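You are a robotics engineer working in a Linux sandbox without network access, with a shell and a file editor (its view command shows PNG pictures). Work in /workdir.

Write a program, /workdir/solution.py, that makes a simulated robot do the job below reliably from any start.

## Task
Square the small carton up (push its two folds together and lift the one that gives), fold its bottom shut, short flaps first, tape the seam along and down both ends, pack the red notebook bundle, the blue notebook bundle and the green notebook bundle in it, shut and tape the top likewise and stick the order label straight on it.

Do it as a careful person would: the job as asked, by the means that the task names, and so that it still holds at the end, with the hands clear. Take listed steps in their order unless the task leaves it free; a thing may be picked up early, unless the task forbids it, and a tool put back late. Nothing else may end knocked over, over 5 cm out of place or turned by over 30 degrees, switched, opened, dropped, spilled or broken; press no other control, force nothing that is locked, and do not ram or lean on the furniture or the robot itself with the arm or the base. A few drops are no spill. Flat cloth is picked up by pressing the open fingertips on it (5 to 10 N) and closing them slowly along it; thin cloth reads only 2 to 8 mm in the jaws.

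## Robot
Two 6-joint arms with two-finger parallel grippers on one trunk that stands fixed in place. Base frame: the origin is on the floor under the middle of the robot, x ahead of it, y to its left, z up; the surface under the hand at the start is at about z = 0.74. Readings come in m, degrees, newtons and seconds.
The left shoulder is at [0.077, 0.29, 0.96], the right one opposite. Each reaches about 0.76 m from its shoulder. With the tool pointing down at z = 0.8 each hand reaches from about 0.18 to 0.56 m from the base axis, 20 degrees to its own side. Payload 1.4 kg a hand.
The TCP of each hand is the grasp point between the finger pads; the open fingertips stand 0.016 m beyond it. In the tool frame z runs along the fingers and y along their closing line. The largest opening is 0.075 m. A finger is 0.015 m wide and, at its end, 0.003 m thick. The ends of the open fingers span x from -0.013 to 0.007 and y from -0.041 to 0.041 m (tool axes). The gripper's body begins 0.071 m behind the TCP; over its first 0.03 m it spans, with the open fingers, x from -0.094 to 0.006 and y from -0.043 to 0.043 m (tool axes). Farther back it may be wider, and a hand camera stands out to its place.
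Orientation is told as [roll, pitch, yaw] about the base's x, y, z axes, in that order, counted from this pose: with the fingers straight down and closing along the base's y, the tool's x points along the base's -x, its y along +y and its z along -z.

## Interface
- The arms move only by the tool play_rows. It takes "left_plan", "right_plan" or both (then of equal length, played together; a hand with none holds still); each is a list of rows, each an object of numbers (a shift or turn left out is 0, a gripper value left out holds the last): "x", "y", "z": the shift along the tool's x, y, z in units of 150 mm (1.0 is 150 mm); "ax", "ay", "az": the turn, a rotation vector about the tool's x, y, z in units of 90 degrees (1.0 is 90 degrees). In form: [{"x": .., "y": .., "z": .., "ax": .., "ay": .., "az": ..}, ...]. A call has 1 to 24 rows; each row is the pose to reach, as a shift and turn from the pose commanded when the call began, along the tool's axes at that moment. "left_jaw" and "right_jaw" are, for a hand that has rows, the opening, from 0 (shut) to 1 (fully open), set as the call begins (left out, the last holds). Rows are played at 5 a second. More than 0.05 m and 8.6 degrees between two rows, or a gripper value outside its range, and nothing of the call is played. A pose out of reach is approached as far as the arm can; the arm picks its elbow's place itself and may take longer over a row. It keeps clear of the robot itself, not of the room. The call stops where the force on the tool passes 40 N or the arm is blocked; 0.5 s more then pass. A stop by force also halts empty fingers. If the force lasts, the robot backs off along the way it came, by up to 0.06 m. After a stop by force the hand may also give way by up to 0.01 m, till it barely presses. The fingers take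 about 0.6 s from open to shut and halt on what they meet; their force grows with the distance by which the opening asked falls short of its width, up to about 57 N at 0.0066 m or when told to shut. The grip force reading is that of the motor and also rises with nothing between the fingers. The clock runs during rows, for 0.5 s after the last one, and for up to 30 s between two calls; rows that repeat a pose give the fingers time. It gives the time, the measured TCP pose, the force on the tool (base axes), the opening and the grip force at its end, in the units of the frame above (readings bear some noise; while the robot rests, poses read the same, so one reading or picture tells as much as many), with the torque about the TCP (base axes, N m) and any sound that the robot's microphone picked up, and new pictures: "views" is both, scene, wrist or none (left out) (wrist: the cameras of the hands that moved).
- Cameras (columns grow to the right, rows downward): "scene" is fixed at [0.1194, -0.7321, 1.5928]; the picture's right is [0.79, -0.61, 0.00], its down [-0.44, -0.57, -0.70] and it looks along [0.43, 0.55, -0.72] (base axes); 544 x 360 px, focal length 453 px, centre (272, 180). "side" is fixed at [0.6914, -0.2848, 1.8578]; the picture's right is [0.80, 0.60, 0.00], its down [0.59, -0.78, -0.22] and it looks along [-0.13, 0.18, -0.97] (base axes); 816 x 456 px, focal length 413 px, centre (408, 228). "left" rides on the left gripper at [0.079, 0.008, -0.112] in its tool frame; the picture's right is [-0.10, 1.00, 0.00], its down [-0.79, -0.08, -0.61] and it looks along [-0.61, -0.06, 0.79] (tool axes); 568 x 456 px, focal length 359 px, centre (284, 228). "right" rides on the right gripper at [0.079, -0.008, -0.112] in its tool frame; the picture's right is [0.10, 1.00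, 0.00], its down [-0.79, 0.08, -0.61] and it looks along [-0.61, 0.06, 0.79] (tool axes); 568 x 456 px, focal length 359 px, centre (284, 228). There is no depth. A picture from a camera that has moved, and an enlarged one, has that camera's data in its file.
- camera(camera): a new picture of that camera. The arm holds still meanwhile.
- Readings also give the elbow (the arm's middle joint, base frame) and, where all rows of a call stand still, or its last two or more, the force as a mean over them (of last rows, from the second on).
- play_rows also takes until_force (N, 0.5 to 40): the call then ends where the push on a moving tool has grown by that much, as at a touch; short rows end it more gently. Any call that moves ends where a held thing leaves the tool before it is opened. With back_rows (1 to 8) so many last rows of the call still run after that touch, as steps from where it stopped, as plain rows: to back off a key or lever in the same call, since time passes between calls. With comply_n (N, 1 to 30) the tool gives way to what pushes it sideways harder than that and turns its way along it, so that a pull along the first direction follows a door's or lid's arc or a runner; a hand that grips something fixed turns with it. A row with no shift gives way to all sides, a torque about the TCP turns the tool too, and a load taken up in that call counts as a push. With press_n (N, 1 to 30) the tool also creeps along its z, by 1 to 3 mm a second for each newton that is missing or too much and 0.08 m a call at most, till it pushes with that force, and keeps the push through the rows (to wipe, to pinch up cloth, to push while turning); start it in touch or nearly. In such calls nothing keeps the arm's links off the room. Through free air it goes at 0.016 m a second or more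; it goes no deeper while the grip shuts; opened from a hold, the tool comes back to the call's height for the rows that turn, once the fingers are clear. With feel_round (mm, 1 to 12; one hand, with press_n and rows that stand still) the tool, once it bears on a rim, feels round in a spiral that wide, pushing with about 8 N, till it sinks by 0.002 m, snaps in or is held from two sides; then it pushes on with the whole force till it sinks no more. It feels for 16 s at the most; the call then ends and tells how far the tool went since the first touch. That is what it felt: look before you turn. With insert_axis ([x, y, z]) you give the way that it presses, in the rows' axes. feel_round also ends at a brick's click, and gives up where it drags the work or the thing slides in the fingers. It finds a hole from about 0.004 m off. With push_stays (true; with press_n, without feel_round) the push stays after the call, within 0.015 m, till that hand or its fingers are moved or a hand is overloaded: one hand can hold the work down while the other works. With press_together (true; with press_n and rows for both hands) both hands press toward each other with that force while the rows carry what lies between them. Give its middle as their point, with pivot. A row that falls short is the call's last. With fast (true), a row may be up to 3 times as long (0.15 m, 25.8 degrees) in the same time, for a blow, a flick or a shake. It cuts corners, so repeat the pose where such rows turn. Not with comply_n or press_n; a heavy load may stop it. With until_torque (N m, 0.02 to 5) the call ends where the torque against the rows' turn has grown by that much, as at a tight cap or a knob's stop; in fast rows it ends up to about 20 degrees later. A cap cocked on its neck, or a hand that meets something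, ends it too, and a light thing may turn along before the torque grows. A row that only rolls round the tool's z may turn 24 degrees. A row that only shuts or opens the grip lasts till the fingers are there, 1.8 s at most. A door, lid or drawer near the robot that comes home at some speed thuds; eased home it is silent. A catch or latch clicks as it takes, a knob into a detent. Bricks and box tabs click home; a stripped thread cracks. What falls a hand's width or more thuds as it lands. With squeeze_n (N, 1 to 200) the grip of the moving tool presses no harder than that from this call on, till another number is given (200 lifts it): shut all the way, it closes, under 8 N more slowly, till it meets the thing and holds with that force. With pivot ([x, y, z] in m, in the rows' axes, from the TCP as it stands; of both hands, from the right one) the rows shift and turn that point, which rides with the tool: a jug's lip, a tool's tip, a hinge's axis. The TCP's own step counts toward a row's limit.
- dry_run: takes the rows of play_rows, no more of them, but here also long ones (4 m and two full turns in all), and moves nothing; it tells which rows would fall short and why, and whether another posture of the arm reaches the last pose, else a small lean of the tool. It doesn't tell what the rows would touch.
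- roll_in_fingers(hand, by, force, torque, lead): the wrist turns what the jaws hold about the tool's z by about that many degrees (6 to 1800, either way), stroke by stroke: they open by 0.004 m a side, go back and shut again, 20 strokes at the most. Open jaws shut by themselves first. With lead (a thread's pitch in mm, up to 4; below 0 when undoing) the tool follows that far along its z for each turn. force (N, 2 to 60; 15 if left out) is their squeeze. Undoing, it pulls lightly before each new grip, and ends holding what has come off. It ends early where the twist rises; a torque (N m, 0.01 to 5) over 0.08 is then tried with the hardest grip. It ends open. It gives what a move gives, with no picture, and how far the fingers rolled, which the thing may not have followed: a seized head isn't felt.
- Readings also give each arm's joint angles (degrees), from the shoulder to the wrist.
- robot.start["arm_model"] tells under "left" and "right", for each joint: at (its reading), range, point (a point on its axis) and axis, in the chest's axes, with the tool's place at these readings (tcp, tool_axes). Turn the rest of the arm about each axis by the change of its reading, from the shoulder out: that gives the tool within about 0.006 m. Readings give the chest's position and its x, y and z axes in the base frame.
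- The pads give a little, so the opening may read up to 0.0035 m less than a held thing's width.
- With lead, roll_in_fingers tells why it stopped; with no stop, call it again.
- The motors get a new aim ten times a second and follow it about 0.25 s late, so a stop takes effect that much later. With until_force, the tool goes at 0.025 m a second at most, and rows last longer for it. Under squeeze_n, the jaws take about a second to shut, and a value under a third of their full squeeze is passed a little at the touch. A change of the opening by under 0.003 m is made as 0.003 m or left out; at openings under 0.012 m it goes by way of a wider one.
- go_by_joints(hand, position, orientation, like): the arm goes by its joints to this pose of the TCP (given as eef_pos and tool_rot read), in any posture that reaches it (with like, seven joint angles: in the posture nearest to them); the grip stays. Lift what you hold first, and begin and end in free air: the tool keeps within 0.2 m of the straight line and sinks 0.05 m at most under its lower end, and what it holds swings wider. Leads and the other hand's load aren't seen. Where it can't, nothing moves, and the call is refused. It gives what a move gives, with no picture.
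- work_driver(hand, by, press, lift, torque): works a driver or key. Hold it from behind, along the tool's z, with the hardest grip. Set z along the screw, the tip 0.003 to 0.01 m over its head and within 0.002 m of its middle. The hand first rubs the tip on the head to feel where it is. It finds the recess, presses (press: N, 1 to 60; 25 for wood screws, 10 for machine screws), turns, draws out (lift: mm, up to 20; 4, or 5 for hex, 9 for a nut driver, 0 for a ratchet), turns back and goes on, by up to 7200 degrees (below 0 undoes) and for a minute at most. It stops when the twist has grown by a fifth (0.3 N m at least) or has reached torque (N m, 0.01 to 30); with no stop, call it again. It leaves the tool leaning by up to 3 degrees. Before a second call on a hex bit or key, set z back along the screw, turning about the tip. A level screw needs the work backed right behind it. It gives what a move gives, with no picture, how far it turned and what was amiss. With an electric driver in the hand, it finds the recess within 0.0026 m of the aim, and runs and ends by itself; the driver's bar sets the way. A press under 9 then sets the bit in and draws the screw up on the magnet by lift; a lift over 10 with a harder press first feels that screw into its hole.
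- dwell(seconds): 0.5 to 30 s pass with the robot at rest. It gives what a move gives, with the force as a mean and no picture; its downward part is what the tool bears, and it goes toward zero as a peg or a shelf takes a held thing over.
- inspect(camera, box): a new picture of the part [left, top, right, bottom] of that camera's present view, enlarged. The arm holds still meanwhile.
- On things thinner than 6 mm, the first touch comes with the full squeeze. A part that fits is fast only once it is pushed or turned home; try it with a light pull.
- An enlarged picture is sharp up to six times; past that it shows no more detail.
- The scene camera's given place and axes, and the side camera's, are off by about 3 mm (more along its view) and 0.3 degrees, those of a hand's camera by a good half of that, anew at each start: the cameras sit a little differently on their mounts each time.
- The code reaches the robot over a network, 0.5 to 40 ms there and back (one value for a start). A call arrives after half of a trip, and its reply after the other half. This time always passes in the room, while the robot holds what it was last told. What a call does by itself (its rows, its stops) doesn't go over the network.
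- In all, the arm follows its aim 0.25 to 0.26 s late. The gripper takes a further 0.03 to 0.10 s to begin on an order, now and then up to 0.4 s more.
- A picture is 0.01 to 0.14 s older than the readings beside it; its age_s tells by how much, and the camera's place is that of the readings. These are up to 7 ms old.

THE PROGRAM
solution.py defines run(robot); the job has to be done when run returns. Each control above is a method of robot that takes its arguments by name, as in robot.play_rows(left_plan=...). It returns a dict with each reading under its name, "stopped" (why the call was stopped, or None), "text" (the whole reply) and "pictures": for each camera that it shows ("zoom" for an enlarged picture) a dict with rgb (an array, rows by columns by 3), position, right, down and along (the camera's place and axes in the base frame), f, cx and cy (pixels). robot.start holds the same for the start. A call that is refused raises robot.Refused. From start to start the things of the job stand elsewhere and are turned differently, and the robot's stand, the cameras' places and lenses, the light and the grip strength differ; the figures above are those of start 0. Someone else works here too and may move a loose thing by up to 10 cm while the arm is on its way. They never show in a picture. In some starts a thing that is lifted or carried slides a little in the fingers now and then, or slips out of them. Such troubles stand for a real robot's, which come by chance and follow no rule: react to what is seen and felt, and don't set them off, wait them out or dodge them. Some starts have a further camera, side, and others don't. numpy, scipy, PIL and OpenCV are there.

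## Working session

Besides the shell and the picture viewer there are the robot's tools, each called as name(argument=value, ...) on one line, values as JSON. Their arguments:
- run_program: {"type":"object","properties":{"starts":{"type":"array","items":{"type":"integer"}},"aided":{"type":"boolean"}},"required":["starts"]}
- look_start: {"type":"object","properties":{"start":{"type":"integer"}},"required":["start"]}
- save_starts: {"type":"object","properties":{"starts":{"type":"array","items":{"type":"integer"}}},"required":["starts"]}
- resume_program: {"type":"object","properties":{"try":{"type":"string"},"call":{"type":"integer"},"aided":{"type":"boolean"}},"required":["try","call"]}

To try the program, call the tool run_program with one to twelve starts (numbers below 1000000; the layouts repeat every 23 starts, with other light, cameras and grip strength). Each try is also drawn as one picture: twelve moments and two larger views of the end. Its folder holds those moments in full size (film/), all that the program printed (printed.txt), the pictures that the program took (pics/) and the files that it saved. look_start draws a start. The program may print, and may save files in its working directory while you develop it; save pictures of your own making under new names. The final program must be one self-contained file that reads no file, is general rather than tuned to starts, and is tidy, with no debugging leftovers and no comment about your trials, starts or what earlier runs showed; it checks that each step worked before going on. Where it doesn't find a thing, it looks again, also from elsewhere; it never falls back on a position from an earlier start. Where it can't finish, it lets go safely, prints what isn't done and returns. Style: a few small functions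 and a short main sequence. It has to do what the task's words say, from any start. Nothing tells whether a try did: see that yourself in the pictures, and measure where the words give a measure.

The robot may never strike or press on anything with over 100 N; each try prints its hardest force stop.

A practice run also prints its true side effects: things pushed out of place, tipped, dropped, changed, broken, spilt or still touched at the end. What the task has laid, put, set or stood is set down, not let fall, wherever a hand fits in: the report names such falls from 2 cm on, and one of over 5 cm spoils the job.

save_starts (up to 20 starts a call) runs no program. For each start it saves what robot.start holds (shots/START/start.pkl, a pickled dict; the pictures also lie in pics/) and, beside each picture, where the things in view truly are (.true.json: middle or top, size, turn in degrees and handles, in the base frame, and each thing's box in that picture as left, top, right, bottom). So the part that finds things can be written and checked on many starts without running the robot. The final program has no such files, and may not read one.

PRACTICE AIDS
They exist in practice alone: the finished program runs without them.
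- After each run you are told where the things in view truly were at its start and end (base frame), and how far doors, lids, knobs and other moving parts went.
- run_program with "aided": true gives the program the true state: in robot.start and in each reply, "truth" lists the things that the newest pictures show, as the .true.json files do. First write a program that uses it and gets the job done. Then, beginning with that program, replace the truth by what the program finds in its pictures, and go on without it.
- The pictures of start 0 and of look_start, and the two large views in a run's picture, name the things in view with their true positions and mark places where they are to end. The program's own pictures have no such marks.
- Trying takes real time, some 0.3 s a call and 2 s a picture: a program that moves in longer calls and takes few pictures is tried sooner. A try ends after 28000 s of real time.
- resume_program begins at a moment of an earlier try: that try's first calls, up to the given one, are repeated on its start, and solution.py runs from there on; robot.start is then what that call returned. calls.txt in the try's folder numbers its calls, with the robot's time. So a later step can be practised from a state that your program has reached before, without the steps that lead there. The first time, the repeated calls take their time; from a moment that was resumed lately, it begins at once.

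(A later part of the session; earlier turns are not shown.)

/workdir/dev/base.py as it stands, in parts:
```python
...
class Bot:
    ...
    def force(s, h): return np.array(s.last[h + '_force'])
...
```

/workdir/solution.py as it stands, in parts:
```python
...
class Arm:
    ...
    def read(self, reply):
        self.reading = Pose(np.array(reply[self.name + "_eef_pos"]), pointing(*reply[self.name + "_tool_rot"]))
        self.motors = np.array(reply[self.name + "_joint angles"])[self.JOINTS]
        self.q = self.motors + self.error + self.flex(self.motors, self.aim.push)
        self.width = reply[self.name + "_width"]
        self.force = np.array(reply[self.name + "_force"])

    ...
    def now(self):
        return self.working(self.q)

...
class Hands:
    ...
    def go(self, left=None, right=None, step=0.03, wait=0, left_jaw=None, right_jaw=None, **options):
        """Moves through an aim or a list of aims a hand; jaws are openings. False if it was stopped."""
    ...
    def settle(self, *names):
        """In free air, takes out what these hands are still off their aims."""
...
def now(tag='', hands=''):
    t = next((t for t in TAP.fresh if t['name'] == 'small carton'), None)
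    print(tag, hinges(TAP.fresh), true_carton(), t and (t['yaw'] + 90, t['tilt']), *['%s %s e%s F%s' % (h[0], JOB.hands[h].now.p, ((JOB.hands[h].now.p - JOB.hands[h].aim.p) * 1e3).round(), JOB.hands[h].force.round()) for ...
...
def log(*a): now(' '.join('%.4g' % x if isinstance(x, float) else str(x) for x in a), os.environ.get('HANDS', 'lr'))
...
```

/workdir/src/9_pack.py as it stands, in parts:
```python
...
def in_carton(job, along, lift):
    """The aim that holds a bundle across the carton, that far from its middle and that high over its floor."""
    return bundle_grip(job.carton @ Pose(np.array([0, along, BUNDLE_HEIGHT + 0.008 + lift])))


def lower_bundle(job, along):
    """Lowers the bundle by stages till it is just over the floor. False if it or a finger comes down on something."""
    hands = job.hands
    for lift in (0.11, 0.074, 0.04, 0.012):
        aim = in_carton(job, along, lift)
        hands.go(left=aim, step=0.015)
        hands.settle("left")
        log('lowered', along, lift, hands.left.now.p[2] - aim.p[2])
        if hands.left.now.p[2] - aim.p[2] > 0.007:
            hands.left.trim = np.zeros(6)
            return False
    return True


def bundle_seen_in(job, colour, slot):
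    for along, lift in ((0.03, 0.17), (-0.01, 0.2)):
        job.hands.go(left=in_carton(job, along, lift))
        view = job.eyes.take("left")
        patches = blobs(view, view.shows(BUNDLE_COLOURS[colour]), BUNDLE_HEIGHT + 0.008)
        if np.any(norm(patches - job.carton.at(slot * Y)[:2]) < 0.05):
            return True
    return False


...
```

resume_program(try="105_start406", call=394, aided=true)

```text
start 406: the program ran to its end; ended at 753 s after 157 calls; force stops 0; side effects: none; picture: runs/108_start406/film.png
truly, at the start (base frame, m): small carton middle [0.435, -0.195, 0.742], turned -90.0 degrees; notebook bundle middle [0.399, -0.031, 0.786], turned 77.0 degrees; small carton inside top [0.385, -0.195, 0.823], turned -90.0 degrees; notebook bundle middle [0.405, 0.082, 0.786], turned -90.0 degrees; notebook bundle middle [0.377, 0.184, 0.786], turned 104.0 degrees; order label middle [0.59, 0.05, 0.815], turned -90.0 degrees; small carton left bottom flap middle [0.343, -0.165, 0.748], turned to 0.0 degrees (shut 90.0, open 0.0); small carton front bottom flap middle [0.339, -0.195, 0.742], turned to 0.0 degrees (shut 90.0, open 0.0); small carton left wall middle [0.435, -0.165, 0.748], turned to 2.0 degrees (shut 90.0, open 0.0); small carton back bottom flap middle [0.339, -0.355, 0.751], turned to 0.0 degrees (shut 90.0, open 0.0); small carton left top flap middle [0.527, -0.165, 0.748], turned to 0.0 degrees (shut 90.0, open 0.0); small carton front top flap middle [0.531, -0.195, 0.742], turned to 0.0 degrees (shut 90.0, open 0.0); small carton back wall middle [0.435, -0.355, 0.751], turned to 178.0 degrees (shut 90.0, open 0.0); small carton right bottom flap middle [0.342, -0.385, 0.745], turned to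 -0.0 degrees (shut 90.0, open 0.0); small carton right wall middle [0.435, -0.385, 0.745], turned to 2.0 degrees (shut 90.0, open 0.0); small carton back top flap middle [0.531, -0.355, 0.751], turned to 0.0 degrees (shut 90.0, open 0.0)
truly, at the end (base frame, m): small carton middle [0.454, -0.024, 0.797], turned -91.0 degrees; notebook bundle middle [0.372, -0.082, 0.793], turned 89.0 degrees; small carton inside top [0.372, -0.023, 0.748], turned -91.0 degrees; notebook bundle middle [0.372, -0.028, 0.79], turned -91.0 degrees; notebook bundle middle [0.367, 0.028, 0.793], turned 89.0 degrees; order label middle [0.59, 0.05, 0.815], turned -90.0 degrees; small carton left top flap middle [0.374, 0.085, 0.89], turned to 0.6 degrees (shut 90.0, open 0.0); small carton back top flap middle [0.29, -0.028, 0.894], turned to -0.3 degrees (shut 90.0, open 0.0); small carton right top flap middle [0.371, -0.139, 0.89], turned to -1.4 degrees (shut 90.0, open 0.0); small carton front top flap middle [0.453, -0.024, 0.894], turned to 1.1 degrees (shut 90.0, open 0.0); small carton left wall middle [0.374, 0.086, 0.797], turned to 87.8 degrees (shut 90.0, open 0.0); small carton back wall middle [0.29, -0.028, 0.797], turned to 92.2 degrees (shut 90.0, open 0.0); small carton right wall middle [0.371, -0.138, 0.797], turned to 87.8 degrees (shut 90.0, open 0.0); small carton left bottom flap middle [0.375, 0.045, 0.745], turned to 89.7 degrees (shut 90.0, open 0.0); small carton back bottom flap middle [0.331, -0.028, 0.742], turned to 90.0 degrees (shut 90.0, open 0.0); small carton front bottom flap middle [0.413, -0.024, 0.742], turned to 90.0 degrees (shut 90.0, open 0.0)
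truly, parts that move: small carton left bottom flap turns from 90 (shut) to 0 (open) degrees: 0 at the start, 0 to 89.9 on the way, 89.7 at the end; small carton front bottom flap turns from 90 (shut) to 0 (open) degrees: 0 at the start, 0 to 90.2 on the way, 90 at the end; small carton left wall turns from 90 (shut) to 0 (open) degrees: 2 at the start, 2 to 87.8 on the way, 87.8 at the end; small carton back bottom flap turns from 90 (shut) to 0 (open) degrees: 0 at the start, 0 to 90.2 on the way, 90 at the end; small carton left top flap turns from 90 (shut) to 0 (open) degrees: 0 at the start, 0 to 0.6 on the way, 0.6 at the end; small carton front top flap turns from 90 (shut) to 0 (open) degrees: 0 at the start, 0 to 1.1 on the way, 1.1 at the end; small carton back wall turns from 90 (shut) to 0 (open) degrees: 178 at the start, 92.2 to 178 on the way, 92.2 at the end; small carton right bottom flap turns from 90 (shut) to 0 (open) degrees: -0 at the start, -0 to 89.9 on the way, 89.7 at the end
```

```bash
cd /workdir; for d in runs/108_*; do echo $d; grep -E '^P |lowered|FAIL' $d/log.txt | sed 's/kbf.*) l / /; s/ r \[.*//' | cut -c1-260; done
```

```text
runs/108_start406
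lowered -0.052 0.11 -0.006831  [ 0.358 -0.084  0.92 ] e[-2.  1. -7.] F[-2.  4. -5.]
lowered -0.052 0.074 0.0002927  [ 0.358 -0.084  0.892] e[-1.  1.  0.] F[ 4. -4. -3.]
lowered -0.052 0.04 0.005715  [ 0.36  -0.085  0.863] e[ 0. -1.  6.] F[-2.  5. -3.]
lowered -0.052 0.012 -0.006401  [ 0.359 -0.084  0.823] e[-1.  1. -6.] F[-0. -0. -3.]
P down tip [-12. -53.  78.] e [-2. -1.  3.] w 0.0434 F [ 3. -3.  5.] carton [  2.   7. 115.] [([2.0, -49.0, 54.0], 0, 1)]
lowered -0.005 0.11 -0.0005552  [ 0.36  -0.038  0.927] e[ 0. -1. -1.] F[-5.  5. -5.]
lowered -0.005 0.074 0.000448  [ 0.359 -0.038  0.892] e[-1. -0.  0.] F[ 5. -5. -2.]
lowered -0.005 0.04 0.001469  [ 0.36  -0.038  0.859] e[-0. -0.  1.] F[-1.  1. -2.]
lowered -0.005 0.012 0.01291  [ 0.36  -0.04   0.842] e[-0. -2. 13.] F[-5.  6. 13.]
lowered 0 0.11 0.001615  [ 0.36  -0.033  0.929] e[-0. -0.  2.] F[ 5. -7.  0.]
lowered 0 0.074 0.001388  [ 0.36  -0.033  0.893] e[-0. -0.  1.] F[-4.  3. -4.]
lowered 0 0.04 3.692e-05  [ 0.36  -0.033  0.857] e[ 0. -0.  0.] F[-4.  5. -3.]
lowered 0 0.012 -0.001446  [ 0.36  -0.033  0.828] e[ 0.  0. -1.] F[ 1. -1. -1.]
P down tip [-8.  3. 78.] e [1. 3. 2.] w 0.0434 F [ 2. -3.  3.] carton [  3.   7. 115.] [([3.0, -49.0, 54.0], 0, 0), ([2.0, 5.0, 50.0], 0, 1)]
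lowered 0.046 0.11 -0.001563  [0.36  0.015 0.926] e[-0.  2. -2.] F[ 1. -0. -4.]
lowered 0.046 0.074 -0.0003296  [0.36  0.014 0.891] e[-1.  1. -0.] F[-3.  3. -2.]
lowered 0.046 0.04 0.001163  [0.36  0.014 0.858] e[-1.  1.  1.] F[ 0. -1.  0.]
lowered 0.046 0.012 0.009406  [0.359 0.014 0.839] e[-1.  1.  9.] F[-2.  3. 15.]
lowered 0.051 0.11 0.002722  [0.361 0.019 0.93 ] e[1. 1. 3.] F[ 6. -6.  1.]
lowered 0.051 0.074 -0.0007673  [0.36  0.018 0.89 ] e[-0.  0. -1.] F[ 0. -1. -0.]
lowered 0.051 0.04 -0.00172  [0.36  0.019 0.855] e[-1.  0. -2.] F[-3.  3. -3.]
lowered 0.051 0.012 0.009102  [0.363 0.015 0.838] e[ 2. -3.  9.] F[ 1. -0. 13.]
lowered 0.056 0.11 0.0002126  [0.36  0.023 0.927] e[-1. -0.  0.] F[-2.  0. -6.]
lowered 0.056 0.074 -0.002036  [0.36  0.023 0.889] e[ 0. -0. -2.] F[ 1.  0. -2.]
lowered 0.056 0.04 -0.00113  [0.36  0.024 0.856] e[-0.  1. -1.] F[-2.  2. -2.]
lowered 0.056 0.012 0.0004049  [0.36  0.024 0.83 ] e[-0.  1.  0.] F[ 0. -1.  0.]
P down tip [-12.  59.  79.] e [-2.  3.  4.] w 0.0434 F [-1.  0.  3.] carton [  3.   7. 115.] [([3.0, -49.0, 53.0], 0, 0), ([2.0, 5.0, 50.0], 0, 0), ([-3.0, 61.0, 54.0], 0, 1)]
```

```bash
cd /workdir && python3 - <<'E'
p='src/9_pack.py'; s=open(p).read()
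a=s.index('def lower_bundle(job, along):'); b=s.index('def bundle_seen_in')
s=s[:a]+'''def lower_bundle(job, along):
    """Lowers the bundle by stages till it is just over the floor. False if it or a finger comes down on something."""
    arm = job.hands.left
    for lift in (0.11, 0.074, 0.04, 0.012):
        aim = in_carton(job, along, lift)
        job.hands.go(left=aim, step=0.015)
        job.hands.settle("left")
        log('lowered', along, lift, arm.now.p[2] - aim.p[2])
        if arm.now.p[2] - aim.p[2] > 0.006 and arm.force[2] > 3:
            arm.trim = np.zeros(6)
            return False
    return True


'''+s[b:]
open(p,'w').write(s)
E
python3 dev/final.py && cp solution.py dev/final_109.py && rm -rf dev/src_109 && cp -r src dev/src_109
```

```text
1842 lines
```

run_program(starts=[412,413,414,415,416,417,418,419,420,421,422,423])

```text
start 412: the program ran to its end; ended at 1170 s after 748 calls; force stops 0; side effects: none; picture: runs/109_start412/film.png
truly, at the start (base frame, m): small carton middle [0.492, -0.042, 0.742], turned -108.0 degrees; notebook bundle middle [0.342, 0.143, 0.786], turned -71.0 degrees; small carton inside top [0.445, -0.027, 0.823], turned -108.0 degrees; notebook bundle middle [0.341, 0.307, 0.786], turned 167.0 degrees; notebook bundle middle [0.492, 0.345, 0.786], turned -21.0 degrees; order label middle [0.628, 0.191, 0.815], turned -98.0 degrees; small carton back bottom flap middle [0.352, -0.165, 0.751], turned to 0.0 degrees (shut 90.0, open 0.0); small carton front bottom flap middle [0.4, -0.013, 0.742], turned to 0.0 degrees (shut 90.0, open 0.0); small carton left bottom flap middle [0.413, 0.015, 0.748], turned to 0.0 degrees (shut 90.0, open 0.0); small carton back wall middle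 [0.444, -0.195, 0.751], turned to 178.0 degrees (shut 90.0, open 0.0); small carton left wall middle [0.501, -0.013, 0.748], turned to 2.0 degrees (shut 90.0, open 0.0); small carton back top flap middle [0.535, -0.224, 0.751], turned to 0.0 degrees (shut 90.0, open 0.0); small carton front top flap middle [0.584, -0.071, 0.742], turned to 0.0 degrees (shut 90.0, open 0.0); small carton left top flap middle [0.589, -0.041, 0.748], turned to 0.0 degrees (shut 90.0, open 0.0); label feeder middle [0.654, 0.187, 0.777], turned -98.0 degrees
truly, at the end (base frame, m): small carton middle [0.492, -0.225, 0.797], turned -77.0 degrees; notebook bundle middle [0.418, -0.293, 0.793], turned -77.0 degrees; small carton inside top [0.412, -0.243, 0.748], turned -77.0 degrees; notebook bundle middle [0.406, -0.24, 0.79], turned 105.0 degrees; notebook bundle middle [0.396, -0.186, 0.793], turned -77.0 degrees; order label middle [0.442, -0.236, 0.855], turned -168.0 degrees; small carton right top flap middle [0.428, -0.312, 0.849], turned to 89.9 degrees (shut 90.0, open 0.0); small carton back top flap middle [0.372, -0.252, 0.853], turned to 90.2 degrees (shut 90.0, open 0.0); small carton right wall middle [0.436, -0.352, 0.797], turned to 89.9 degrees (shut 90.0, open 0.0); small carton back wall middle [0.332, -0.26, 0.797], turned to 90.1 degrees (shut 90.0, open 0.0); small carton front top flap middle [0.452, -0.234, 0.853], turned to 90.2 degrees (shut 90.0, open 0.0); red tape gun middle [0.455, -0.51, 0.769], turned -8.0 degrees; small carton left top flap middle [0.397, -0.173, 0.849], turned to 89.9 degrees (shut 90.0, open 0.0); small carton back bottom flap middle [0.372, -0.252, 0.742], turned to 90.0 degrees (shut 90.0, open 0.0); small carton left wall middle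 [0.388, -0.133, 0.797], turned to 89.9 degrees (shut 90.0, open 0.0); small carton left bottom flap middle [0.397, -0.173, 0.745], turned to 89.7 degrees (shut 90.0, open 0.0)
truly, parts that move: small carton back bottom flap turns from 90 (shut) to 0 (open) degrees: 0 at the start, 0 to 90.3 on the way, 90 at the end; small carton front bottom flap turns from 90 (shut) to 0 (open) degrees: 0 at the start, 0 to 90.3 on the way, 90 at the end; small carton left bottom flap turns from 90 (shut) to 0 (open) degrees: 0 at the start, 0 to 118.4 on the way, 89.7 at the end; small carton back wall turns from 90 (shut) to 0 (open) degrees: 178 at the start, 45 to 178 on the way, 90.1 at the end; small carton left wall turns from 90 (shut) to 0 (open) degrees: 2 at the start, 2 to 135 on the way, 89.9 at the end; small carton back top flap turns from 90 (shut) to 0 (open) degrees: 0 at the start, -5.9 to 90.3 on the way, 90.2 at the end; small carton front top flap turns from 90 (shut) to 0 (open) degrees: 0 at the start, 0 to 90.3 on the way, 90.2 at the end; small carton left top flap turns from 90 (shut) to 0 (open) degrees: 0 at the start, -0.4 to 95.8 on the way, 89.9 at the end
The carton is packed, taped and labelled.

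start 413: the program ran to its end; ended at 1148 s after 780 calls; force stops 0; side effects: none; picture: runs/109_start413/film.png
truly, at the start (base frame, m): small carton middle [0.449, -0.283, 0.742], turned -102.0 degrees; notebook bundle middle [0.368, -0.086, 0.786], turned 112.0 degrees; small carton inside top [0.401, -0.272, 0.823], turned -102.0 degrees; notebook bundle middle [0.42, 0.001, 0.786], turned -94.0 degrees; notebook bundle middle [0.41, 0.108, 0.786], turned 49.0 degrees; order label middle [0.634, 0.042, 0.815], turned -101.0 degrees; small carton left bottom flap middle [0.365, -0.234, 0.748], turned to 0.0 degrees (shut 90.0, open 0.0); small carton front bottom flap middle [0.355, -0.262, 0.742], turned to 0.0 degrees (shut 90.0, open 0.0); small carton left wall middle [0.456, -0.253, 0.748], turned to 2.0 degrees (shut 90.0, open 0.0); small carton back bottom flap middle [0.321, -0.418, 0.751], turned to 0.0 degrees (shut 90.0, open 0.0); small carton back wall middle [0.415, -0.439, 0.751], turned to 178.0 degrees (shut 90.0, open 0.0); small carton left top flap middle [0.546, -0.273, 0.748], turned to 0.0 degrees (shut 90.0, open 0.0); small carton front top flap middle [0.543, -0.304, 0.742], turned to 0.0 degrees (shut 90.0, open 0.0); small carton back top flap middle [0.509, -0.46, 0.751], turned to 0.0 degrees (shut 90.0, open 0.0)
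truly, at the end (base frame, m): small carton middle [0.497, -0.223, 0.797], turned -79.0 degrees; notebook bundle middle [0.425, -0.276, 0.793], turned 101.0 degrees; notebook bundle middle [0.413, -0.228, 0.792], turned -78.0 degrees; notebook bundle middle [0.401, -0.177, 0.793], turned 101.0 degrees; order label middle [0.445, -0.233, 0.855], turned -171.0 degrees; small carton right top flap middle [0.429, -0.31, 0.849], turned to 89.9 degrees (shut 90.0, open 0.0); small carton back top flap middle [0.377, -0.25, 0.853], turned to 90.2 degrees (shut 90.0, open 0.0); small carton right wall middle [0.438, -0.35, 0.797], turned to 88.4 degrees (shut 90.0, open 0.0); small carton back wall middle [0.337, -0.257, 0.797], turned to 91.6 degrees (shut 90.0, open 0.0); small carton front top flap middle [0.457, -0.23, 0.853], turned to 90.2 degrees (shut 90.0, open 0.0); parts bin middle [0.27, 0.54, 1.093], turned 0.0 degrees; small carton left top flap middle [0.405, -0.17, 0.849], turned to 89.9 degrees (shut 90.0, open 0.0); small carton back bottom flap middle [0.377, -0.25, 0.742], turned to 90.0 degrees (shut 90.0, open 0.0); small carton front bottom flap middle [0.457, -0.23, 0.742], turned to 90.0 degrees (shut 90.0, open 0.0); small carton left wall middle [0.396, -0.13, 0.797], turned to 88.4 degrees (shut 90.0, open 0.0); small carton left bottom flap middle [0.405, -0.17, 0.745], turned to 89.7 degrees (shut 90.0, open 0.0)
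truly, parts that move: small carton left bottom flap turns from 90 (shut) to 0 (open) degrees: 0 at the start, 0 to 117.7 on the way, 89.7 at the end; small carton front bottom flap turns from 90 (shut) to 0 (open) degrees: 0 at the start, -0.6 to 90.3 on the way, 90 at the end; small carton left wall turns from 90 (shut) to 0 (open) degrees: 2 at the start, 2 to 135 on the way, 88.4 at the end; small carton back bottom flap turns from 90 (shut) to 0 (open) degrees: 0 at the start, 0 to 90.3 on the way, 90 at the end; small carton back wall turns from 90 (shut) to 0 (open) degrees: 178 at the start, 45 to 178 on the way, 91.6 at the end; small carton left top flap turns from 90 (shut) to 0 (open) degrees: 0 at the start, -5.4 to 96.3 on the way, 89.9 at the end; small carton front top flap turns from 90 (shut) to 0 (open) degrees: 0 at the start, 0 to 90.3 on the way, 90.2 at the end; small carton back top flap turns from 90 (shut) to 0 (open) degrees: 0 at the start, -4.9 to 90.3 on the way, 90.2 at the end
The carton is packed, taped and labelled.

start 414: the program ran to its end; ended at 1066 s after 670 calls; force stops 0; side effects: none; picture: runs/109_start414/film.png
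truly, at the start (base frame, m): small carton middle [0.442, -0.168, 0.742], turned -74.0 degrees; notebook bundle middle [0.429, 0.022, 0.786], turned -90.0 degrees; small carton inside top [0.394, -0.181, 0.823], turned -74.0 degrees; notebook bundle middle [0.371, 0.232, 0.786], turned 138.0 degrees; notebook bundle middle [0.54, 0.28, 0.786], turned -16.0 degrees; order label middle [0.613, 0.068, 0.815], turned -113.0 degrees; small carton left bottom flap middle [0.345, -0.164, 0.748], turned to 0.0 degrees (shut 90.0, open 0.0); small carton front bottom flap middle [0.349, -0.194, 0.742], turned to 0.0 degrees (shut 90.0, open 0.0); small carton left wall middle [0.434, -0.139, 0.748], turned to 2.0 degrees (shut 90.0, open 0.0); small carton left top flap middle [0.523, -0.114, 0.748], turned to 0.0 degrees (shut 90.0, open 0.0); small carton back bottom flap middle [0.393, -0.348, 0.751], turned to 0.0 degrees (shut 90.0, open 0.0); small carton front top flap middle [0.535, -0.142, 0.742], turned to 0.0 degrees (shut 90.0, open 0.0); small carton back wall middle [0.485, -0.322, 0.751], turned to 178.0 degrees (shut 90.0, open 0.0); label feeder middle [0.636, 0.058, 0.777], turned -113.0 degrees
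truly, at the end (base frame, m): small carton middle [0.495, -0.223, 0.797], turned -79.0 degrees; notebook bundle middle [0.423, -0.295, 0.793], turned -78.0 degrees; small carton inside top [0.415, -0.238, 0.748], turned -79.0 degrees; notebook bundle middle [0.411, -0.24, 0.79], turned 103.0 degrees; notebook bundle middle [0.398, -0.187, 0.793], turned -79.0 degrees; order label middle [0.443, -0.236, 0.855], turned -170.0 degrees; small carton right top flap middle [0.428, -0.311, 0.849], turned to 89.8 degrees (shut 90.0, open 0.0); small carton back top flap middle [0.376, -0.251, 0.853], turned to 90.1 degrees (shut 90.0, open 0.0); small carton right wall middle [0.437, -0.35, 0.797], turned to 88.3 degrees (shut 90.0, open 0.0); small carton back wall middle [0.336, -0.259, 0.797], turned to 91.7 degrees (shut 90.0, open 0.0); small carton front top flap middle [0.455, -0.23, 0.853], turned to 90.1 degrees (shut 90.0, open 0.0); red tape gun middle [0.501, -0.502, 0.769], turned 24.0 degrees; small carton left top flap middle [0.403, -0.171, 0.849], turned to 89.8 degrees (shut 90.0, open 0.0); small carton back bottom flap middle [0.376, -0.251, 0.742], turned to 90.0 degrees (shut 90.0, open 0.0); small carton front bottom flap middle [0.455, -0.23, 0.742], turned to 90.0 degrees (shut 90.0, open 0.0); small carton left wall middle [0.394, -0.131, 0.797], turned to 88.3 degrees (shut 90.0, open 0.0)
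truly, parts that move: small carton left bottom flap turns from 90 (shut) to 0 (open) degrees: 0 at the start, 0 to 117.3 on the way, 89.7 at the end; small carton front bottom flap turns from 90 (shut) to 0 (open) degrees: 0 at the start, 0 to 90.3 on the way, 90 at the end; small carton left wall turns from 90 (shut) to 0 (open) degrees: 2 at the start, 2 to 135 on the way, 88.3 at the end; small carton left top flap turns from 90 (shut) to 0 (open) degrees: 0 at the start, 0 to 95.6 on the way, 89.8 at the end; small carton back bottom flap turns from 90 (shut) to 0 (open) degrees: 0 at the start, 0 to 90.3 on the way, 90 at the end; small carton front top flap turns from 90 (shut) to 0 (open) degrees: 0 at the start, -1.3 to 90.3 on the way, 90.1 at the end; small carton back wall turns from 90 (shut) to 0 (open) degrees: 178 at the start, 45 to 178 on the way, 91.7 at the end; small carton back top flap turns from 90 (shut) to 0 (open) degrees: 0 at the start, -5.3 to 90.3 on the way, 90.1 at the end
The carton is packed, taped and labelled.

start 415: the program ran to its end; ended at 1102 s after 739 calls; force stops 0; side effects: none; picture: runs/109_start415/film.png
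truly, at the start (base frame, m): notebook bundle middle [0.402, 0.023, 0.786], turned -100.0 degrees; small carton inside top [0.408, -0.133, 0.823], turned -105.0 degrees; notebook bundle middle [0.393, 0.126, 0.786], turned 112.0 degrees; notebook bundle middle [0.475, 0.261, 0.786], turned 50.0 degrees; order label middle [0.559, 0.101, 0.815], turned -71.0 degrees; small carton left bottom flap middle [0.374, -0.093, 0.748], turned to 0.0 degrees (shut 90.0, open 0.0); small carton front bottom flap middle [0.363, -0.121, 0.742], turned to 0.0 degrees (shut 90.0, open 0.0); small carton back bottom flap middle [0.322, -0.276, 0.751], turned to 0.0 degrees (shut 90.0, open 0.0); small carton left wall middle [0.464, -0.116, 0.748], turned to 2.0 degrees (shut 90.0, open 0.0); small carton right bottom flap middle [0.318, -0.306, 0.745], turned to -0.0 degrees (shut 90.0, open 0.0); small carton back wall middle [0.415, -0.3, 0.751], turned to 178.0 degrees (shut 90.0, open 0.0); small carton right wall middle [0.408, -0.33, 0.745], turned to 2.0 degrees (shut 90.0, open 0.0); small carton left top flap middle [0.553, -0.14, 0.748], turned to 0.0 degrees (shut 90.0, open 0.0); small carton front top flap middle [0.549, -0.17, 0.742], turned to 0.0 degrees (shut 90.0, open 0.0); label feeder middle [0.583, 0.109, 0.777], turned -71.0 degrees; small carton back top flap middle [0.509, -0.325, 0.751], turned to 0.0 degrees (shut 90.0, open 0.0)
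truly, at the end (base frame, m): small carton middle [0.489, -0.227, 0.797], turned -80.0 degrees; notebook bundle middle [0.409, -0.295, 0.793], turned -81.0 degrees; small carton inside top [0.409, -0.241, 0.748], turned -80.0 degrees; notebook bundle middle [0.405, -0.244, 0.79], turned 101.0 degrees; notebook bundle middle [0.396, -0.188, 0.793], turned 100.0 degrees; order label middle [0.437, -0.234, 0.855], turned -170.0 degrees; small carton right top flap middle [0.421, -0.314, 0.849], turned to 89.9 degrees (shut 90.0, open 0.0); small carton back top flap middle [0.369, -0.253, 0.853], turned to 90.2 degrees (shut 90.0, open 0.0); small carton right wall middle [0.429, -0.354, 0.797], turned to 88.4 degrees (shut 90.0, open 0.0); small carton back wall middle [0.329, -0.26, 0.797], turned to 91.6 degrees (shut 90.0, open 0.0); small carton front top flap middle [0.449, -0.234, 0.853], turned to 90.2 degrees (shut 90.0, open 0.0); red tape gun middle [0.48, -0.545, 0.769], turned 23.0 degrees; small carton left top flap middle [0.398, -0.173, 0.849], turned to 89.9 degrees (shut 90.0, open 0.0); small carton back bottom flap middle [0.369, -0.253, 0.742], turned to 90.0 degrees (shut 90.0, open 0.0); small carton front bottom flap middle [0.449, -0.234, 0.742], turned to 90.0 degrees (shut 90.0, open 0.0); label feeder middle [0.583, 0.109, 0.777], turned -71.0 degrees
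truly, parts that move: small carton left bottom flap turns from 90 (shut) to 0 (open) degrees: 0 at the start, 0 to 116.2 on the way, 89.7 at the end; small carton front bottom flap turns from 90 (shut) to 0 (open) degrees: 0 at the start, 0 to 90.3 on the way, 90 at the end; small carton back bottom flap turns from 90 (shut) to 0 (open) degrees: 0 at the start, 0 to 90.3 on the way, 90 at the end; small carton left wall turns from 90 (shut) to 0 (open) degrees: 2 at the start, 2 to 135 on the way, 88.4 at the end; small carton right bottom flap turns from 90 (shut) to 0 (open) degrees: -0 at the start, -0.1 to 117.2 on the way, 89.7 at the end; small carton back wall turns from 90 (shut) to 0 (open) degrees: 178 at the start, 45 to 178 on the way, 91.6 at the end; small carton right wall turns from 90 (shut) to 0 (open) degrees: 2 at the start, 2 to 135 on the way, 88.4 at the end; small carton left top flap turns from 90 (shut) to 0 (open) degrees: 0 at the start, 0 to 95.6 on the way, 89.9 at the end
The carton is packed, taped and labelled.

start 416: the program ran to its end; ended at 1120 s after 748 calls; force stops 0; side effects: none; picture: runs/109_start416/film.png
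truly, at the start (base frame, m): small carton middle [0.435, -0.145, 0.742], turned -90.0 degrees; notebook bundle middle [0.307, 0.012, 0.786], turned 97.0 degrees; small carton inside top [0.385, -0.145, 0.823], turned -90.0 degrees; notebook bundle middle [0.405, 0.132, 0.786], turned -90.0 degrees; notebook bundle middle [0.492, 0.283, 0.786], turned 27.0 degrees; order label middle [0.59, 0.1, 0.815], turned -90.0 degrees; small carton left bottom flap middle [0.343, -0.115, 0.748], turned to 0.0 degrees (shut 90.0, open 0.0); small carton front bottom flap middle [0.339, -0.145, 0.742], turned to 0.0 degrees (shut 90.0, open 0.0); small carton left wall middle [0.435, -0.115, 0.748], turned to 2.0 degrees (shut 90.0, open 0.0); small carton back bottom flap middle [0.339, -0.305, 0.751], turned to 0.0 degrees (shut 90.0, open 0.0); small carton right bottom flap middle [0.343, -0.335, 0.745], turned to -0.0 degrees (shut 90.0, open 0.0); small carton left top flap middle [0.527, -0.115, 0.748], turned to 0.0 degrees (shut 90.0, open 0.0); small carton back wall middle [0.435, -0.305, 0.751], turned to 178.0 degrees (shut 90.0, open 0.0); small carton front top flap middle [0.531, -0.145, 0.742], turned to 0.0 degrees (shut 90.0, open 0.0); label feeder middle [0.616, 0.1, 0.777], turned -90.0 degrees; small carton right wall middle [0.435, -0.335, 0.745], turned to 2.0 degrees (shut 90.0, open 0.0)
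truly, at the end (base frame, m): small carton middle [0.499, -0.227, 0.797], turned -78.0 degrees; notebook bundle middle [0.428, -0.298, 0.793], turned 101.0 degrees; small carton inside top [0.419, -0.244, 0.748], turned -78.0 degrees; notebook bundle middle [0.413, -0.247, 0.79], turned -75.0 degrees; notebook bundle middle [0.402, -0.193, 0.793], turned 102.0 degrees; order label middle [0.453, -0.24, 0.855], turned -168.0 degrees; small carton right top flap middle [0.434, -0.315, 0.849], turned to 89.9 degrees (shut 90.0, open 0.0); small carton back top flap middle [0.38, -0.255, 0.853], turned to 90.2 degrees (shut 90.0, open 0.0); small carton right wall middle [0.443, -0.355, 0.797], turned to 89.0 degrees (shut 90.0, open 0.0); small carton back wall middle [0.34, -0.264, 0.797], turned to 91.0 degrees (shut 90.0, open 0.0); small carton front top flap middle [0.46, -0.235, 0.853], turned to 90.2 degrees (shut 90.0, open 0.0); red tape gun middle [0.469, -0.565, 0.769], turned 10.0 degrees; small carton left top flap middle [0.405, -0.176, 0.849], turned to 89.9 degrees (shut 90.0, open 0.0); small carton back bottom flap middle [0.38, -0.255, 0.742], turned to 90.0 degrees (shut 90.0, open 0.0); small carton front bottom flap middle [0.46, -0.235, 0.742], turned to 90.0 degrees (shut 90.0, open 0.0); small carton left wall middle [0.396, -0.136, 0.797], turned to 89.0 degrees (shut 90.0, open 0.0)
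truly, parts that move: small carton left bottom flap turns from 90 (shut) to 0 (open) degrees: 0 at the start, 0 to 120.4 on the way, 89.7 at the end; small carton front bottom flap turns from 90 (shut) to 0 (open) degrees: 0 at the start, 0 to 90.3 on the way, 90 at the end; small carton left wall turns from 90 (shut) to 0 (open) degrees: 2 at the start, 2 to 135 on the way, 89 at the end; small carton back bottom flap turns from 90 (shut) to 0 (open) degrees: 0 at the start, 0 to 90.3 on the way, 90 at the end; small carton right bottom flap turns from 90 (shut) to 0 (open) degrees: -0 at the start, -0.2 to 113.3 on the way, 89.7 at the end; small carton left top flap turns from 90 (shut) to 0 (open) degrees: 0 at the start, 0 to 95.6 on the way, 89.9 at the end; small carton back wall turns from 90 (shut) to 0 (open) degrees: 178 at the start, 45 to 178 on the way, 91 at the end; small carton front top flap turns from 90 (shut) to 0 (open) degrees: 0 at the start, -0.6 to 90.3 on the way, 90.2 at the end
The carton is packed, taped and labelled.

start 417: the program ran to its end; ended at 1095 s after 716 calls; force stops 0; side effects: none; picture: runs/109_start417/film.png
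truly, at the start (base frame, m): small carton middle [0.455, -0.178, 0.742], turned -93.0 degrees; notebook bundle middle [0.375, 0.051, 0.786], turned -70.0 degrees; small carton inside top [0.406, -0.175, 0.823], turned -93.0 degrees; notebook bundle middle [0.306, 0.208, 0.786], turned 155.0 degrees; notebook bundle middle [0.445, 0.23, 0.786], turned -161.0 degrees; order label middle [0.584, 0.155, 0.815], turned -55.0 degrees; small carton left bottom flap middle [0.365, -0.143, 0.748], turned to 0.0 degrees (shut 90.0, open 0.0); small carton front bottom flap middle [0.359, -0.173, 0.742], turned to 0.0 degrees (shut 90.0, open 0.0); small carton left wall middle [0.457, -0.147, 0.748], turned to 2.0 degrees (shut 90.0, open 0.0); small carton back bottom flap middle [0.352, -0.333, 0.751], turned to 0.0 degrees (shut 90.0, open 0.0); small carton right bottom flap middle [0.355, -0.363, 0.745], turned to -0.0 degrees (shut 90.0, open 0.0); small carton left top flap middle [0.549, -0.152, 0.748], turned to 0.0 degrees (shut 90.0, open 0.0); small carton back wall middle [0.448, -0.337, 0.751], turned to 178.0 degrees (shut 90.0, open 0.0); small carton front top flap middle [0.552, -0.182, 0.742], turned to 0.0 degrees (shut 90.0, open 0.0); small carton right wall middle [0.447, -0.368, 0.745], turned to 2.0 degrees (shut 90.0, open 0.0); label feeder middle [0.605, 0.17, 0.777], turned -55.0 degrees
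truly, at the end (base frame, m): small carton middle [0.497, -0.223, 0.797], turned -79.0 degrees; notebook bundle middle [0.424, -0.293, 0.793], turned -81.0 degrees; small carton inside top [0.417, -0.239, 0.748], turned -79.0 degrees; notebook bundle middle [0.413, -0.238, 0.79], turned 100.0 degrees; notebook bundle middle [0.399, -0.183, 0.793], turned -80.0 degrees; order label middle [0.444, -0.235, 0.855], turned -169.0 degrees; small carton right top flap middle [0.43, -0.311, 0.849], turned to 89.8 degrees (shut 90.0, open 0.0); small carton back top flap middle [0.377, -0.251, 0.853], turned to 90.0 degrees (shut 90.0, open 0.0); small carton right wall middle [0.439, -0.351, 0.797], turned to 88.3 degrees (shut 90.0, open 0.0); small carton back wall middle [0.337, -0.259, 0.797], turned to 91.7 degrees (shut 90.0, open 0.0); small carton front top flap middle [0.457, -0.231, 0.853], turned to 90.0 degrees (shut 90.0, open 0.0); red tape gun middle [0.471, -0.541, 0.769], turned 17.0 degrees; small carton left top flap middle [0.404, -0.171, 0.849], turned to 89.8 degrees (shut 90.0, open 0.0); small carton back bottom flap middle [0.377, -0.251, 0.742], turned to 90.0 degrees (shut 90.0, open 0.0); label feeder middle [0.605, 0.17, 0.777], turned -55.0 degrees; small carton front bottom flap middle [0.457, -0.231, 0.742], turned to 90.0 degrees (shut 90.0, open 0.0)
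truly, parts that move: small carton left bottom flap turns from 90 (shut) to 0 (open) degrees: 0 at the start, 0 to 118.9 on the way, 89.7 at the end; small carton front bottom flap turns from 90 (shut) to 0 (open) degrees: 0 at the start, 0 to 90.3 on the way, 90 at the end; small carton left wall turns from 90 (shut) to 0 (open) degrees: 2 at the start, 2 to 135 on the way, 88.3 at the end; small carton back bottom flap turns from 90 (shut) to 0 (open) degrees: 0 at the start, 0 to 90.3 on the way, 90 at the end; small carton right bottom flap turns from 90 (shut) to 0 (open) degrees: -0 at the start, -0.1 to 115 on the way, 89.7 at the end; small carton left top flap turns from 90 (shut) to 0 (open) degrees: 0 at the start, -1.5 to 95.8 on the way, 89.8 at the end; small carton back wall turns from 90 (shut) to 0 (open) degrees: 178 at the start, 45 to 178 on the way, 91.7 at the end; small carton front top flap turns from 90 (shut) to 0 (open) degrees: 0 at the start, -0.1 to 90.3 on the way, 90 at the end
The carton is packed, taped and labelled.

start 418: the program ran to its end; ended at 1077 s after 721 calls; force stops 0; side effects: none; picture: runs/109_start418/film.png
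truly, at the start (base frame, m): small carton middle [0.455, -0.148, 0.742], turned -94.0 degrees; notebook bundle middle [0.396, 0.149, 0.786], turned -160.0 degrees; small carton inside top [0.405, -0.145, 0.823], turned -94.0 degrees; notebook bundle middle [0.471, 0.311, 0.786], turned -108.0 degrees; notebook bundle middle [0.591, 0.198, 0.786], turned -87.0 degrees; order label middle [0.64, 0.1, 0.815], turned -90.0 degrees; small carton left bottom flap middle [0.364, -0.112, 0.748], turned to 0.0 degrees (shut 90.0, open 0.0); small carton front bottom flap middle [0.358, -0.142, 0.742], turned to 0.0 degrees (shut 90.0, open 0.0); small carton left wall middle [0.457, -0.118, 0.748], turned to 2.0 degrees (shut 90.0, open 0.0); small carton back bottom flap middle [0.348, -0.301, 0.751], turned to 0.0 degrees (shut 90.0, open 0.0); small carton right bottom flap middle [0.35, -0.332, 0.745], turned to -0.0 degrees (shut 90.0, open 0.0); small carton back wall middle [0.444, -0.308, 0.751], turned to 178.0 degrees (shut 90.0, open 0.0); small carton left top flap middle [0.549, -0.124, 0.748], turned to 0.0 degrees (shut 90.0, open 0.0); small carton right wall middle [0.442, -0.338, 0.745], turned to 2.0 degrees (shut 90.0, open 0.0); small carton front top flap middle [0.551, -0.155, 0.742], turned to 0.0 degrees (shut 90.0, open 0.0); label feeder middle [0.666, 0.1, 0.777], turned -90.0 degrees
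truly, at the end (base frame, m): small carton middle [0.492, -0.227, 0.797], turned -78.0 degrees; notebook bundle middle [0.422, -0.296, 0.793], turned -78.0 degrees; small carton inside top [0.412, -0.244, 0.748], turned -78.0 degrees; notebook bundle middle [0.407, -0.245, 0.79], turned -75.0 degrees; notebook bundle middle [0.397, -0.193, 0.793], turned -78.0 degrees; order label middle [0.442, -0.244, 0.855], turned -169.0 degrees; small carton right top flap middle [0.426, -0.316, 0.849], turned to 89.9 degrees (shut 90.0, open 0.0); small carton back top flap middle [0.372, -0.257, 0.853], turned to 90.1 degrees (shut 90.0, open 0.0); small carton right wall middle [0.435, -0.356, 0.797], turned to 88.4 degrees (shut 90.0, open 0.0); small carton back wall middle [0.333, -0.265, 0.797], turned to 91.6 degrees (shut 90.0, open 0.0); small carton front top flap middle [0.452, -0.235, 0.853], turned to 90.2 degrees (shut 90.0, open 0.0); small carton left top flap middle [0.398, -0.176, 0.849], turned to 89.9 degrees (shut 90.0, open 0.0); small carton back bottom flap middle [0.372, -0.257, 0.742], turned to 90.0 degrees (shut 90.0, open 0.0); red tape gun middle [0.514, -0.568, 0.769], turned 10.0 degrees; small carton front bottom flap middle [0.452, -0.235, 0.742], turned to 90.0 degrees (shut 90.0, open 0.0); small carton left wall middle [0.389, -0.137, 0.797], turned to 88.4 degrees (shut 90.0, open 0.0)
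truly, parts that move: small carton left bottom flap turns from 90 (shut) to 0 (open) degrees: 0 at the start, 0 to 114.7 on the way, 89.7 at the end; small carton front bottom flap turns from 90 (shut) to 0 (open) degrees: 0 at the start, 0 to 90.3 on the way, 90 at the end; small carton left wall turns from 90 (shut) to 0 (open) degrees: 2 at the start, 2 to 135 on the way, 88.4 at the end; small carton back bottom flap turns from 90 (shut) to 0 (open) degrees: 0 at the start, 0 to 90.3 on the way, 90 at the end; small carton right bottom flap turns from 90 (shut) to 0 (open) degrees: -0 at the start, -0 to 119.4 on the way, 89.7 at the end; small carton back wall turns from 90 (shut) to 0 (open) degrees: 178 at the start, 45 to 178 on the way, 91.6 at the end; small carton left top flap turns from 90 (shut) to 0 (open) degrees: 0 at the start, 0 to 95.5 on the way, 89.9 at the end; small carton right wall turns from 90 (shut) to 0 (open) degrees: 2 at the start, 2 to 135 on the way, 88.4 at the end
The carton is packed, taped and labelled.

start 419: the program ran to its end; ended at 1142 s after 765 calls; force stops 0; side effects: none; picture: runs/109_start419/film.png
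truly, at the start (base frame, m): small carton middle [0.47, -0.159, 0.742], turned -86.0 degrees; notebook bundle middle [0.351, 0.031, 0.786], turned 10.0 degrees; small carton inside top [0.421, -0.162, 0.823], turned -86.0 degrees; notebook bundle middle [0.39, 0.181, 0.786], turned -175.0 degrees; notebook bundle middle [0.502, 0.194, 0.786], turned -68.0 degrees; order label middle [0.552, 0.049, 0.815], turned -72.0 degrees; small carton left bottom flap middle [0.376, -0.135, 0.748], turned to 0.0 degrees (shut 90.0, open 0.0); small carton front bottom flap middle [0.374, -0.166, 0.742], turned to 0.0 degrees (shut 90.0, open 0.0); small carton left wall middle [0.468, -0.129, 0.748], turned to 2.0 degrees (shut 90.0, open 0.0); small carton back bottom flap middle [0.385, -0.325, 0.751], turned to 0.0 degrees (shut 90.0, open 0.0); small carton back wall middle [0.482, -0.318, 0.751], turned to 178.0 degrees (shut 90.0, open 0.0); small carton left top flap middle [0.56, -0.122, 0.748], turned to 0.0 degrees (shut 90.0, open 0.0); small carton front top flap middle [0.566, -0.152, 0.742], turned to 0.0 degrees (shut 90.0, open 0.0); label feeder middle [0.576, 0.057, 0.777], turned -72.0 degrees; small carton back top flap middle [0.578, -0.311, 0.751], turned to 0.0 degrees (shut 90.0, open 0.0)
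truly, at the end (base frame, m): small carton middle [0.489, -0.245, 0.797], turned -75.0 degrees; notebook bundle middle [0.422, -0.322, 0.793], turned 104.0 degrees; small carton inside top [0.41, -0.266, 0.748], turned -75.0 degrees; notebook bundle middle [0.408, -0.267, 0.79], turned -73.0 degrees; notebook bundle middle [0.392, -0.217, 0.793], turned -76.0 degrees; order label middle [0.434, -0.26, 0.855], turned -167.0 degrees; small carton right top flap middle [0.428, -0.337, 0.849], turned to 89.9 degrees (shut 90.0, open 0.0); small carton back top flap middle [0.371, -0.281, 0.853], turned to 90.2 degrees (shut 90.0, open 0.0); small carton right wall middle [0.439, -0.376, 0.797], turned to 88.4 degrees (shut 90.0, open 0.0); small carton back wall middle [0.332, -0.291, 0.797], turned to 91.6 degrees (shut 90.0, open 0.0); small carton front top flap middle [0.45, -0.256, 0.853], turned to 90.2 degrees (shut 90.0, open 0.0); small carton left top flap middle [0.393, -0.199, 0.849], turned to 89.9 degrees (shut 90.0, open 0.0); small carton back bottom flap middle [0.371, -0.281, 0.742], turned to 90.0 degrees (shut 90.0, open 0.0); small carton front bottom flap middle [0.45, -0.256, 0.742], turned to 90.0 degrees (shut 90.0, open 0.0); small carton left wall middle [0.382, -0.16, 0.797], turned to 88.4 degrees (shut 90.0, open 0.0); red tape gun middle [0.495, -0.648, 0.769], turned -5.0 degrees
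truly, parts that move: small carton left bottom flap turns from 90 (shut) to 0 (open) degrees: 0 at the start, 0 to 117.4 on the way, 89.7 at the end; small carton front bottom flap turns from 90 (shut) to 0 (open) degrees: 0 at the start, 0 to 90.3 on the way, 90 at the end; small carton left wall turns from 90 (shut) to 0 (open) degrees: 2 at the start, 2 to 135 on the way, 88.4 at the end; small carton back bottom flap turns from 90 (shut) to 0 (open) degrees: 0 at the start, 0 to 90.3 on the way, 90 at the end; small carton back wall turns from 90 (shut) to 0 (open) degrees: 178 at the start, 45 to 178 on the way, 91.6 at the end; small carton left top flap turns from 90 (shut) to 0 (open) degrees: 0 at the start, 0 to 95.5 on the way, 89.9 at the end; small carton front top flap turns from 90 (shut) to 0 (open) degrees: 0 at the start, -0.3 to 90.3 on the way, 90.2 at the end; small carton back top flap turns from 90 (shut) to 0 (open) degrees: 0 at the start, -5 to 90.3 on the way, 90.2 at the end
The carton is packed, taped and labelled.

start 420: the program ran to its end; ended at 1085 s after 704 calls; force stops 0; side effects: none; picture: runs/109_start420/film.png
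truly, at the start (base frame, m): small carton middle [0.435, -0.145, 0.742], turned -90.0 degrees; notebook bundle middle [0.331, 0.02, 0.786], turned 106.0 degrees; small carton inside top [0.385, -0.145, 0.823], turned -90.0 degrees; notebook bundle middle [0.458, 0.102, 0.786], turned -155.0 degrees; notebook bundle middle [0.408, 0.259, 0.786], turned -111.0 degrees; order label middle [0.59, 0.1, 0.815], turned -90.0 degrees; small carton left bottom flap middle [0.343, -0.115, 0.748], turned to 0.0 degrees (shut 90.0, open 0.0); small carton front bottom flap middle [0.339, -0.145, 0.742], turned to 0.0 degrees (shut 90.0, open 0.0); small carton left wall middle [0.435, -0.115, 0.748], turned to 2.0 degrees (shut 90.0, open 0.0); small carton back bottom flap middle [0.339, -0.305, 0.751], turned to 0.0 degrees (shut 90.0, open 0.0); small carton right bottom flap middle [0.342, -0.335, 0.745], turned to -0.0 degrees (shut 90.0, open 0.0); small carton back wall middle [0.435, -0.305, 0.751], turned to 178.0 degrees (shut 90.0, open 0.0); small carton left top flap middle [0.527, -0.115, 0.748], turned to 0.0 degrees (shut 90.0, open 0.0); small carton right wall middle [0.435, -0.335, 0.745], turned to 2.0 degrees (shut 90.0, open 0.0); small carton front top flap middle [0.531, -0.145, 0.742], turned to 0.0 degrees (shut 90.0, open 0.0); small carton back top flap middle [0.531, -0.305, 0.751], turned to 0.0 degrees (shut 90.0, open 0.0)
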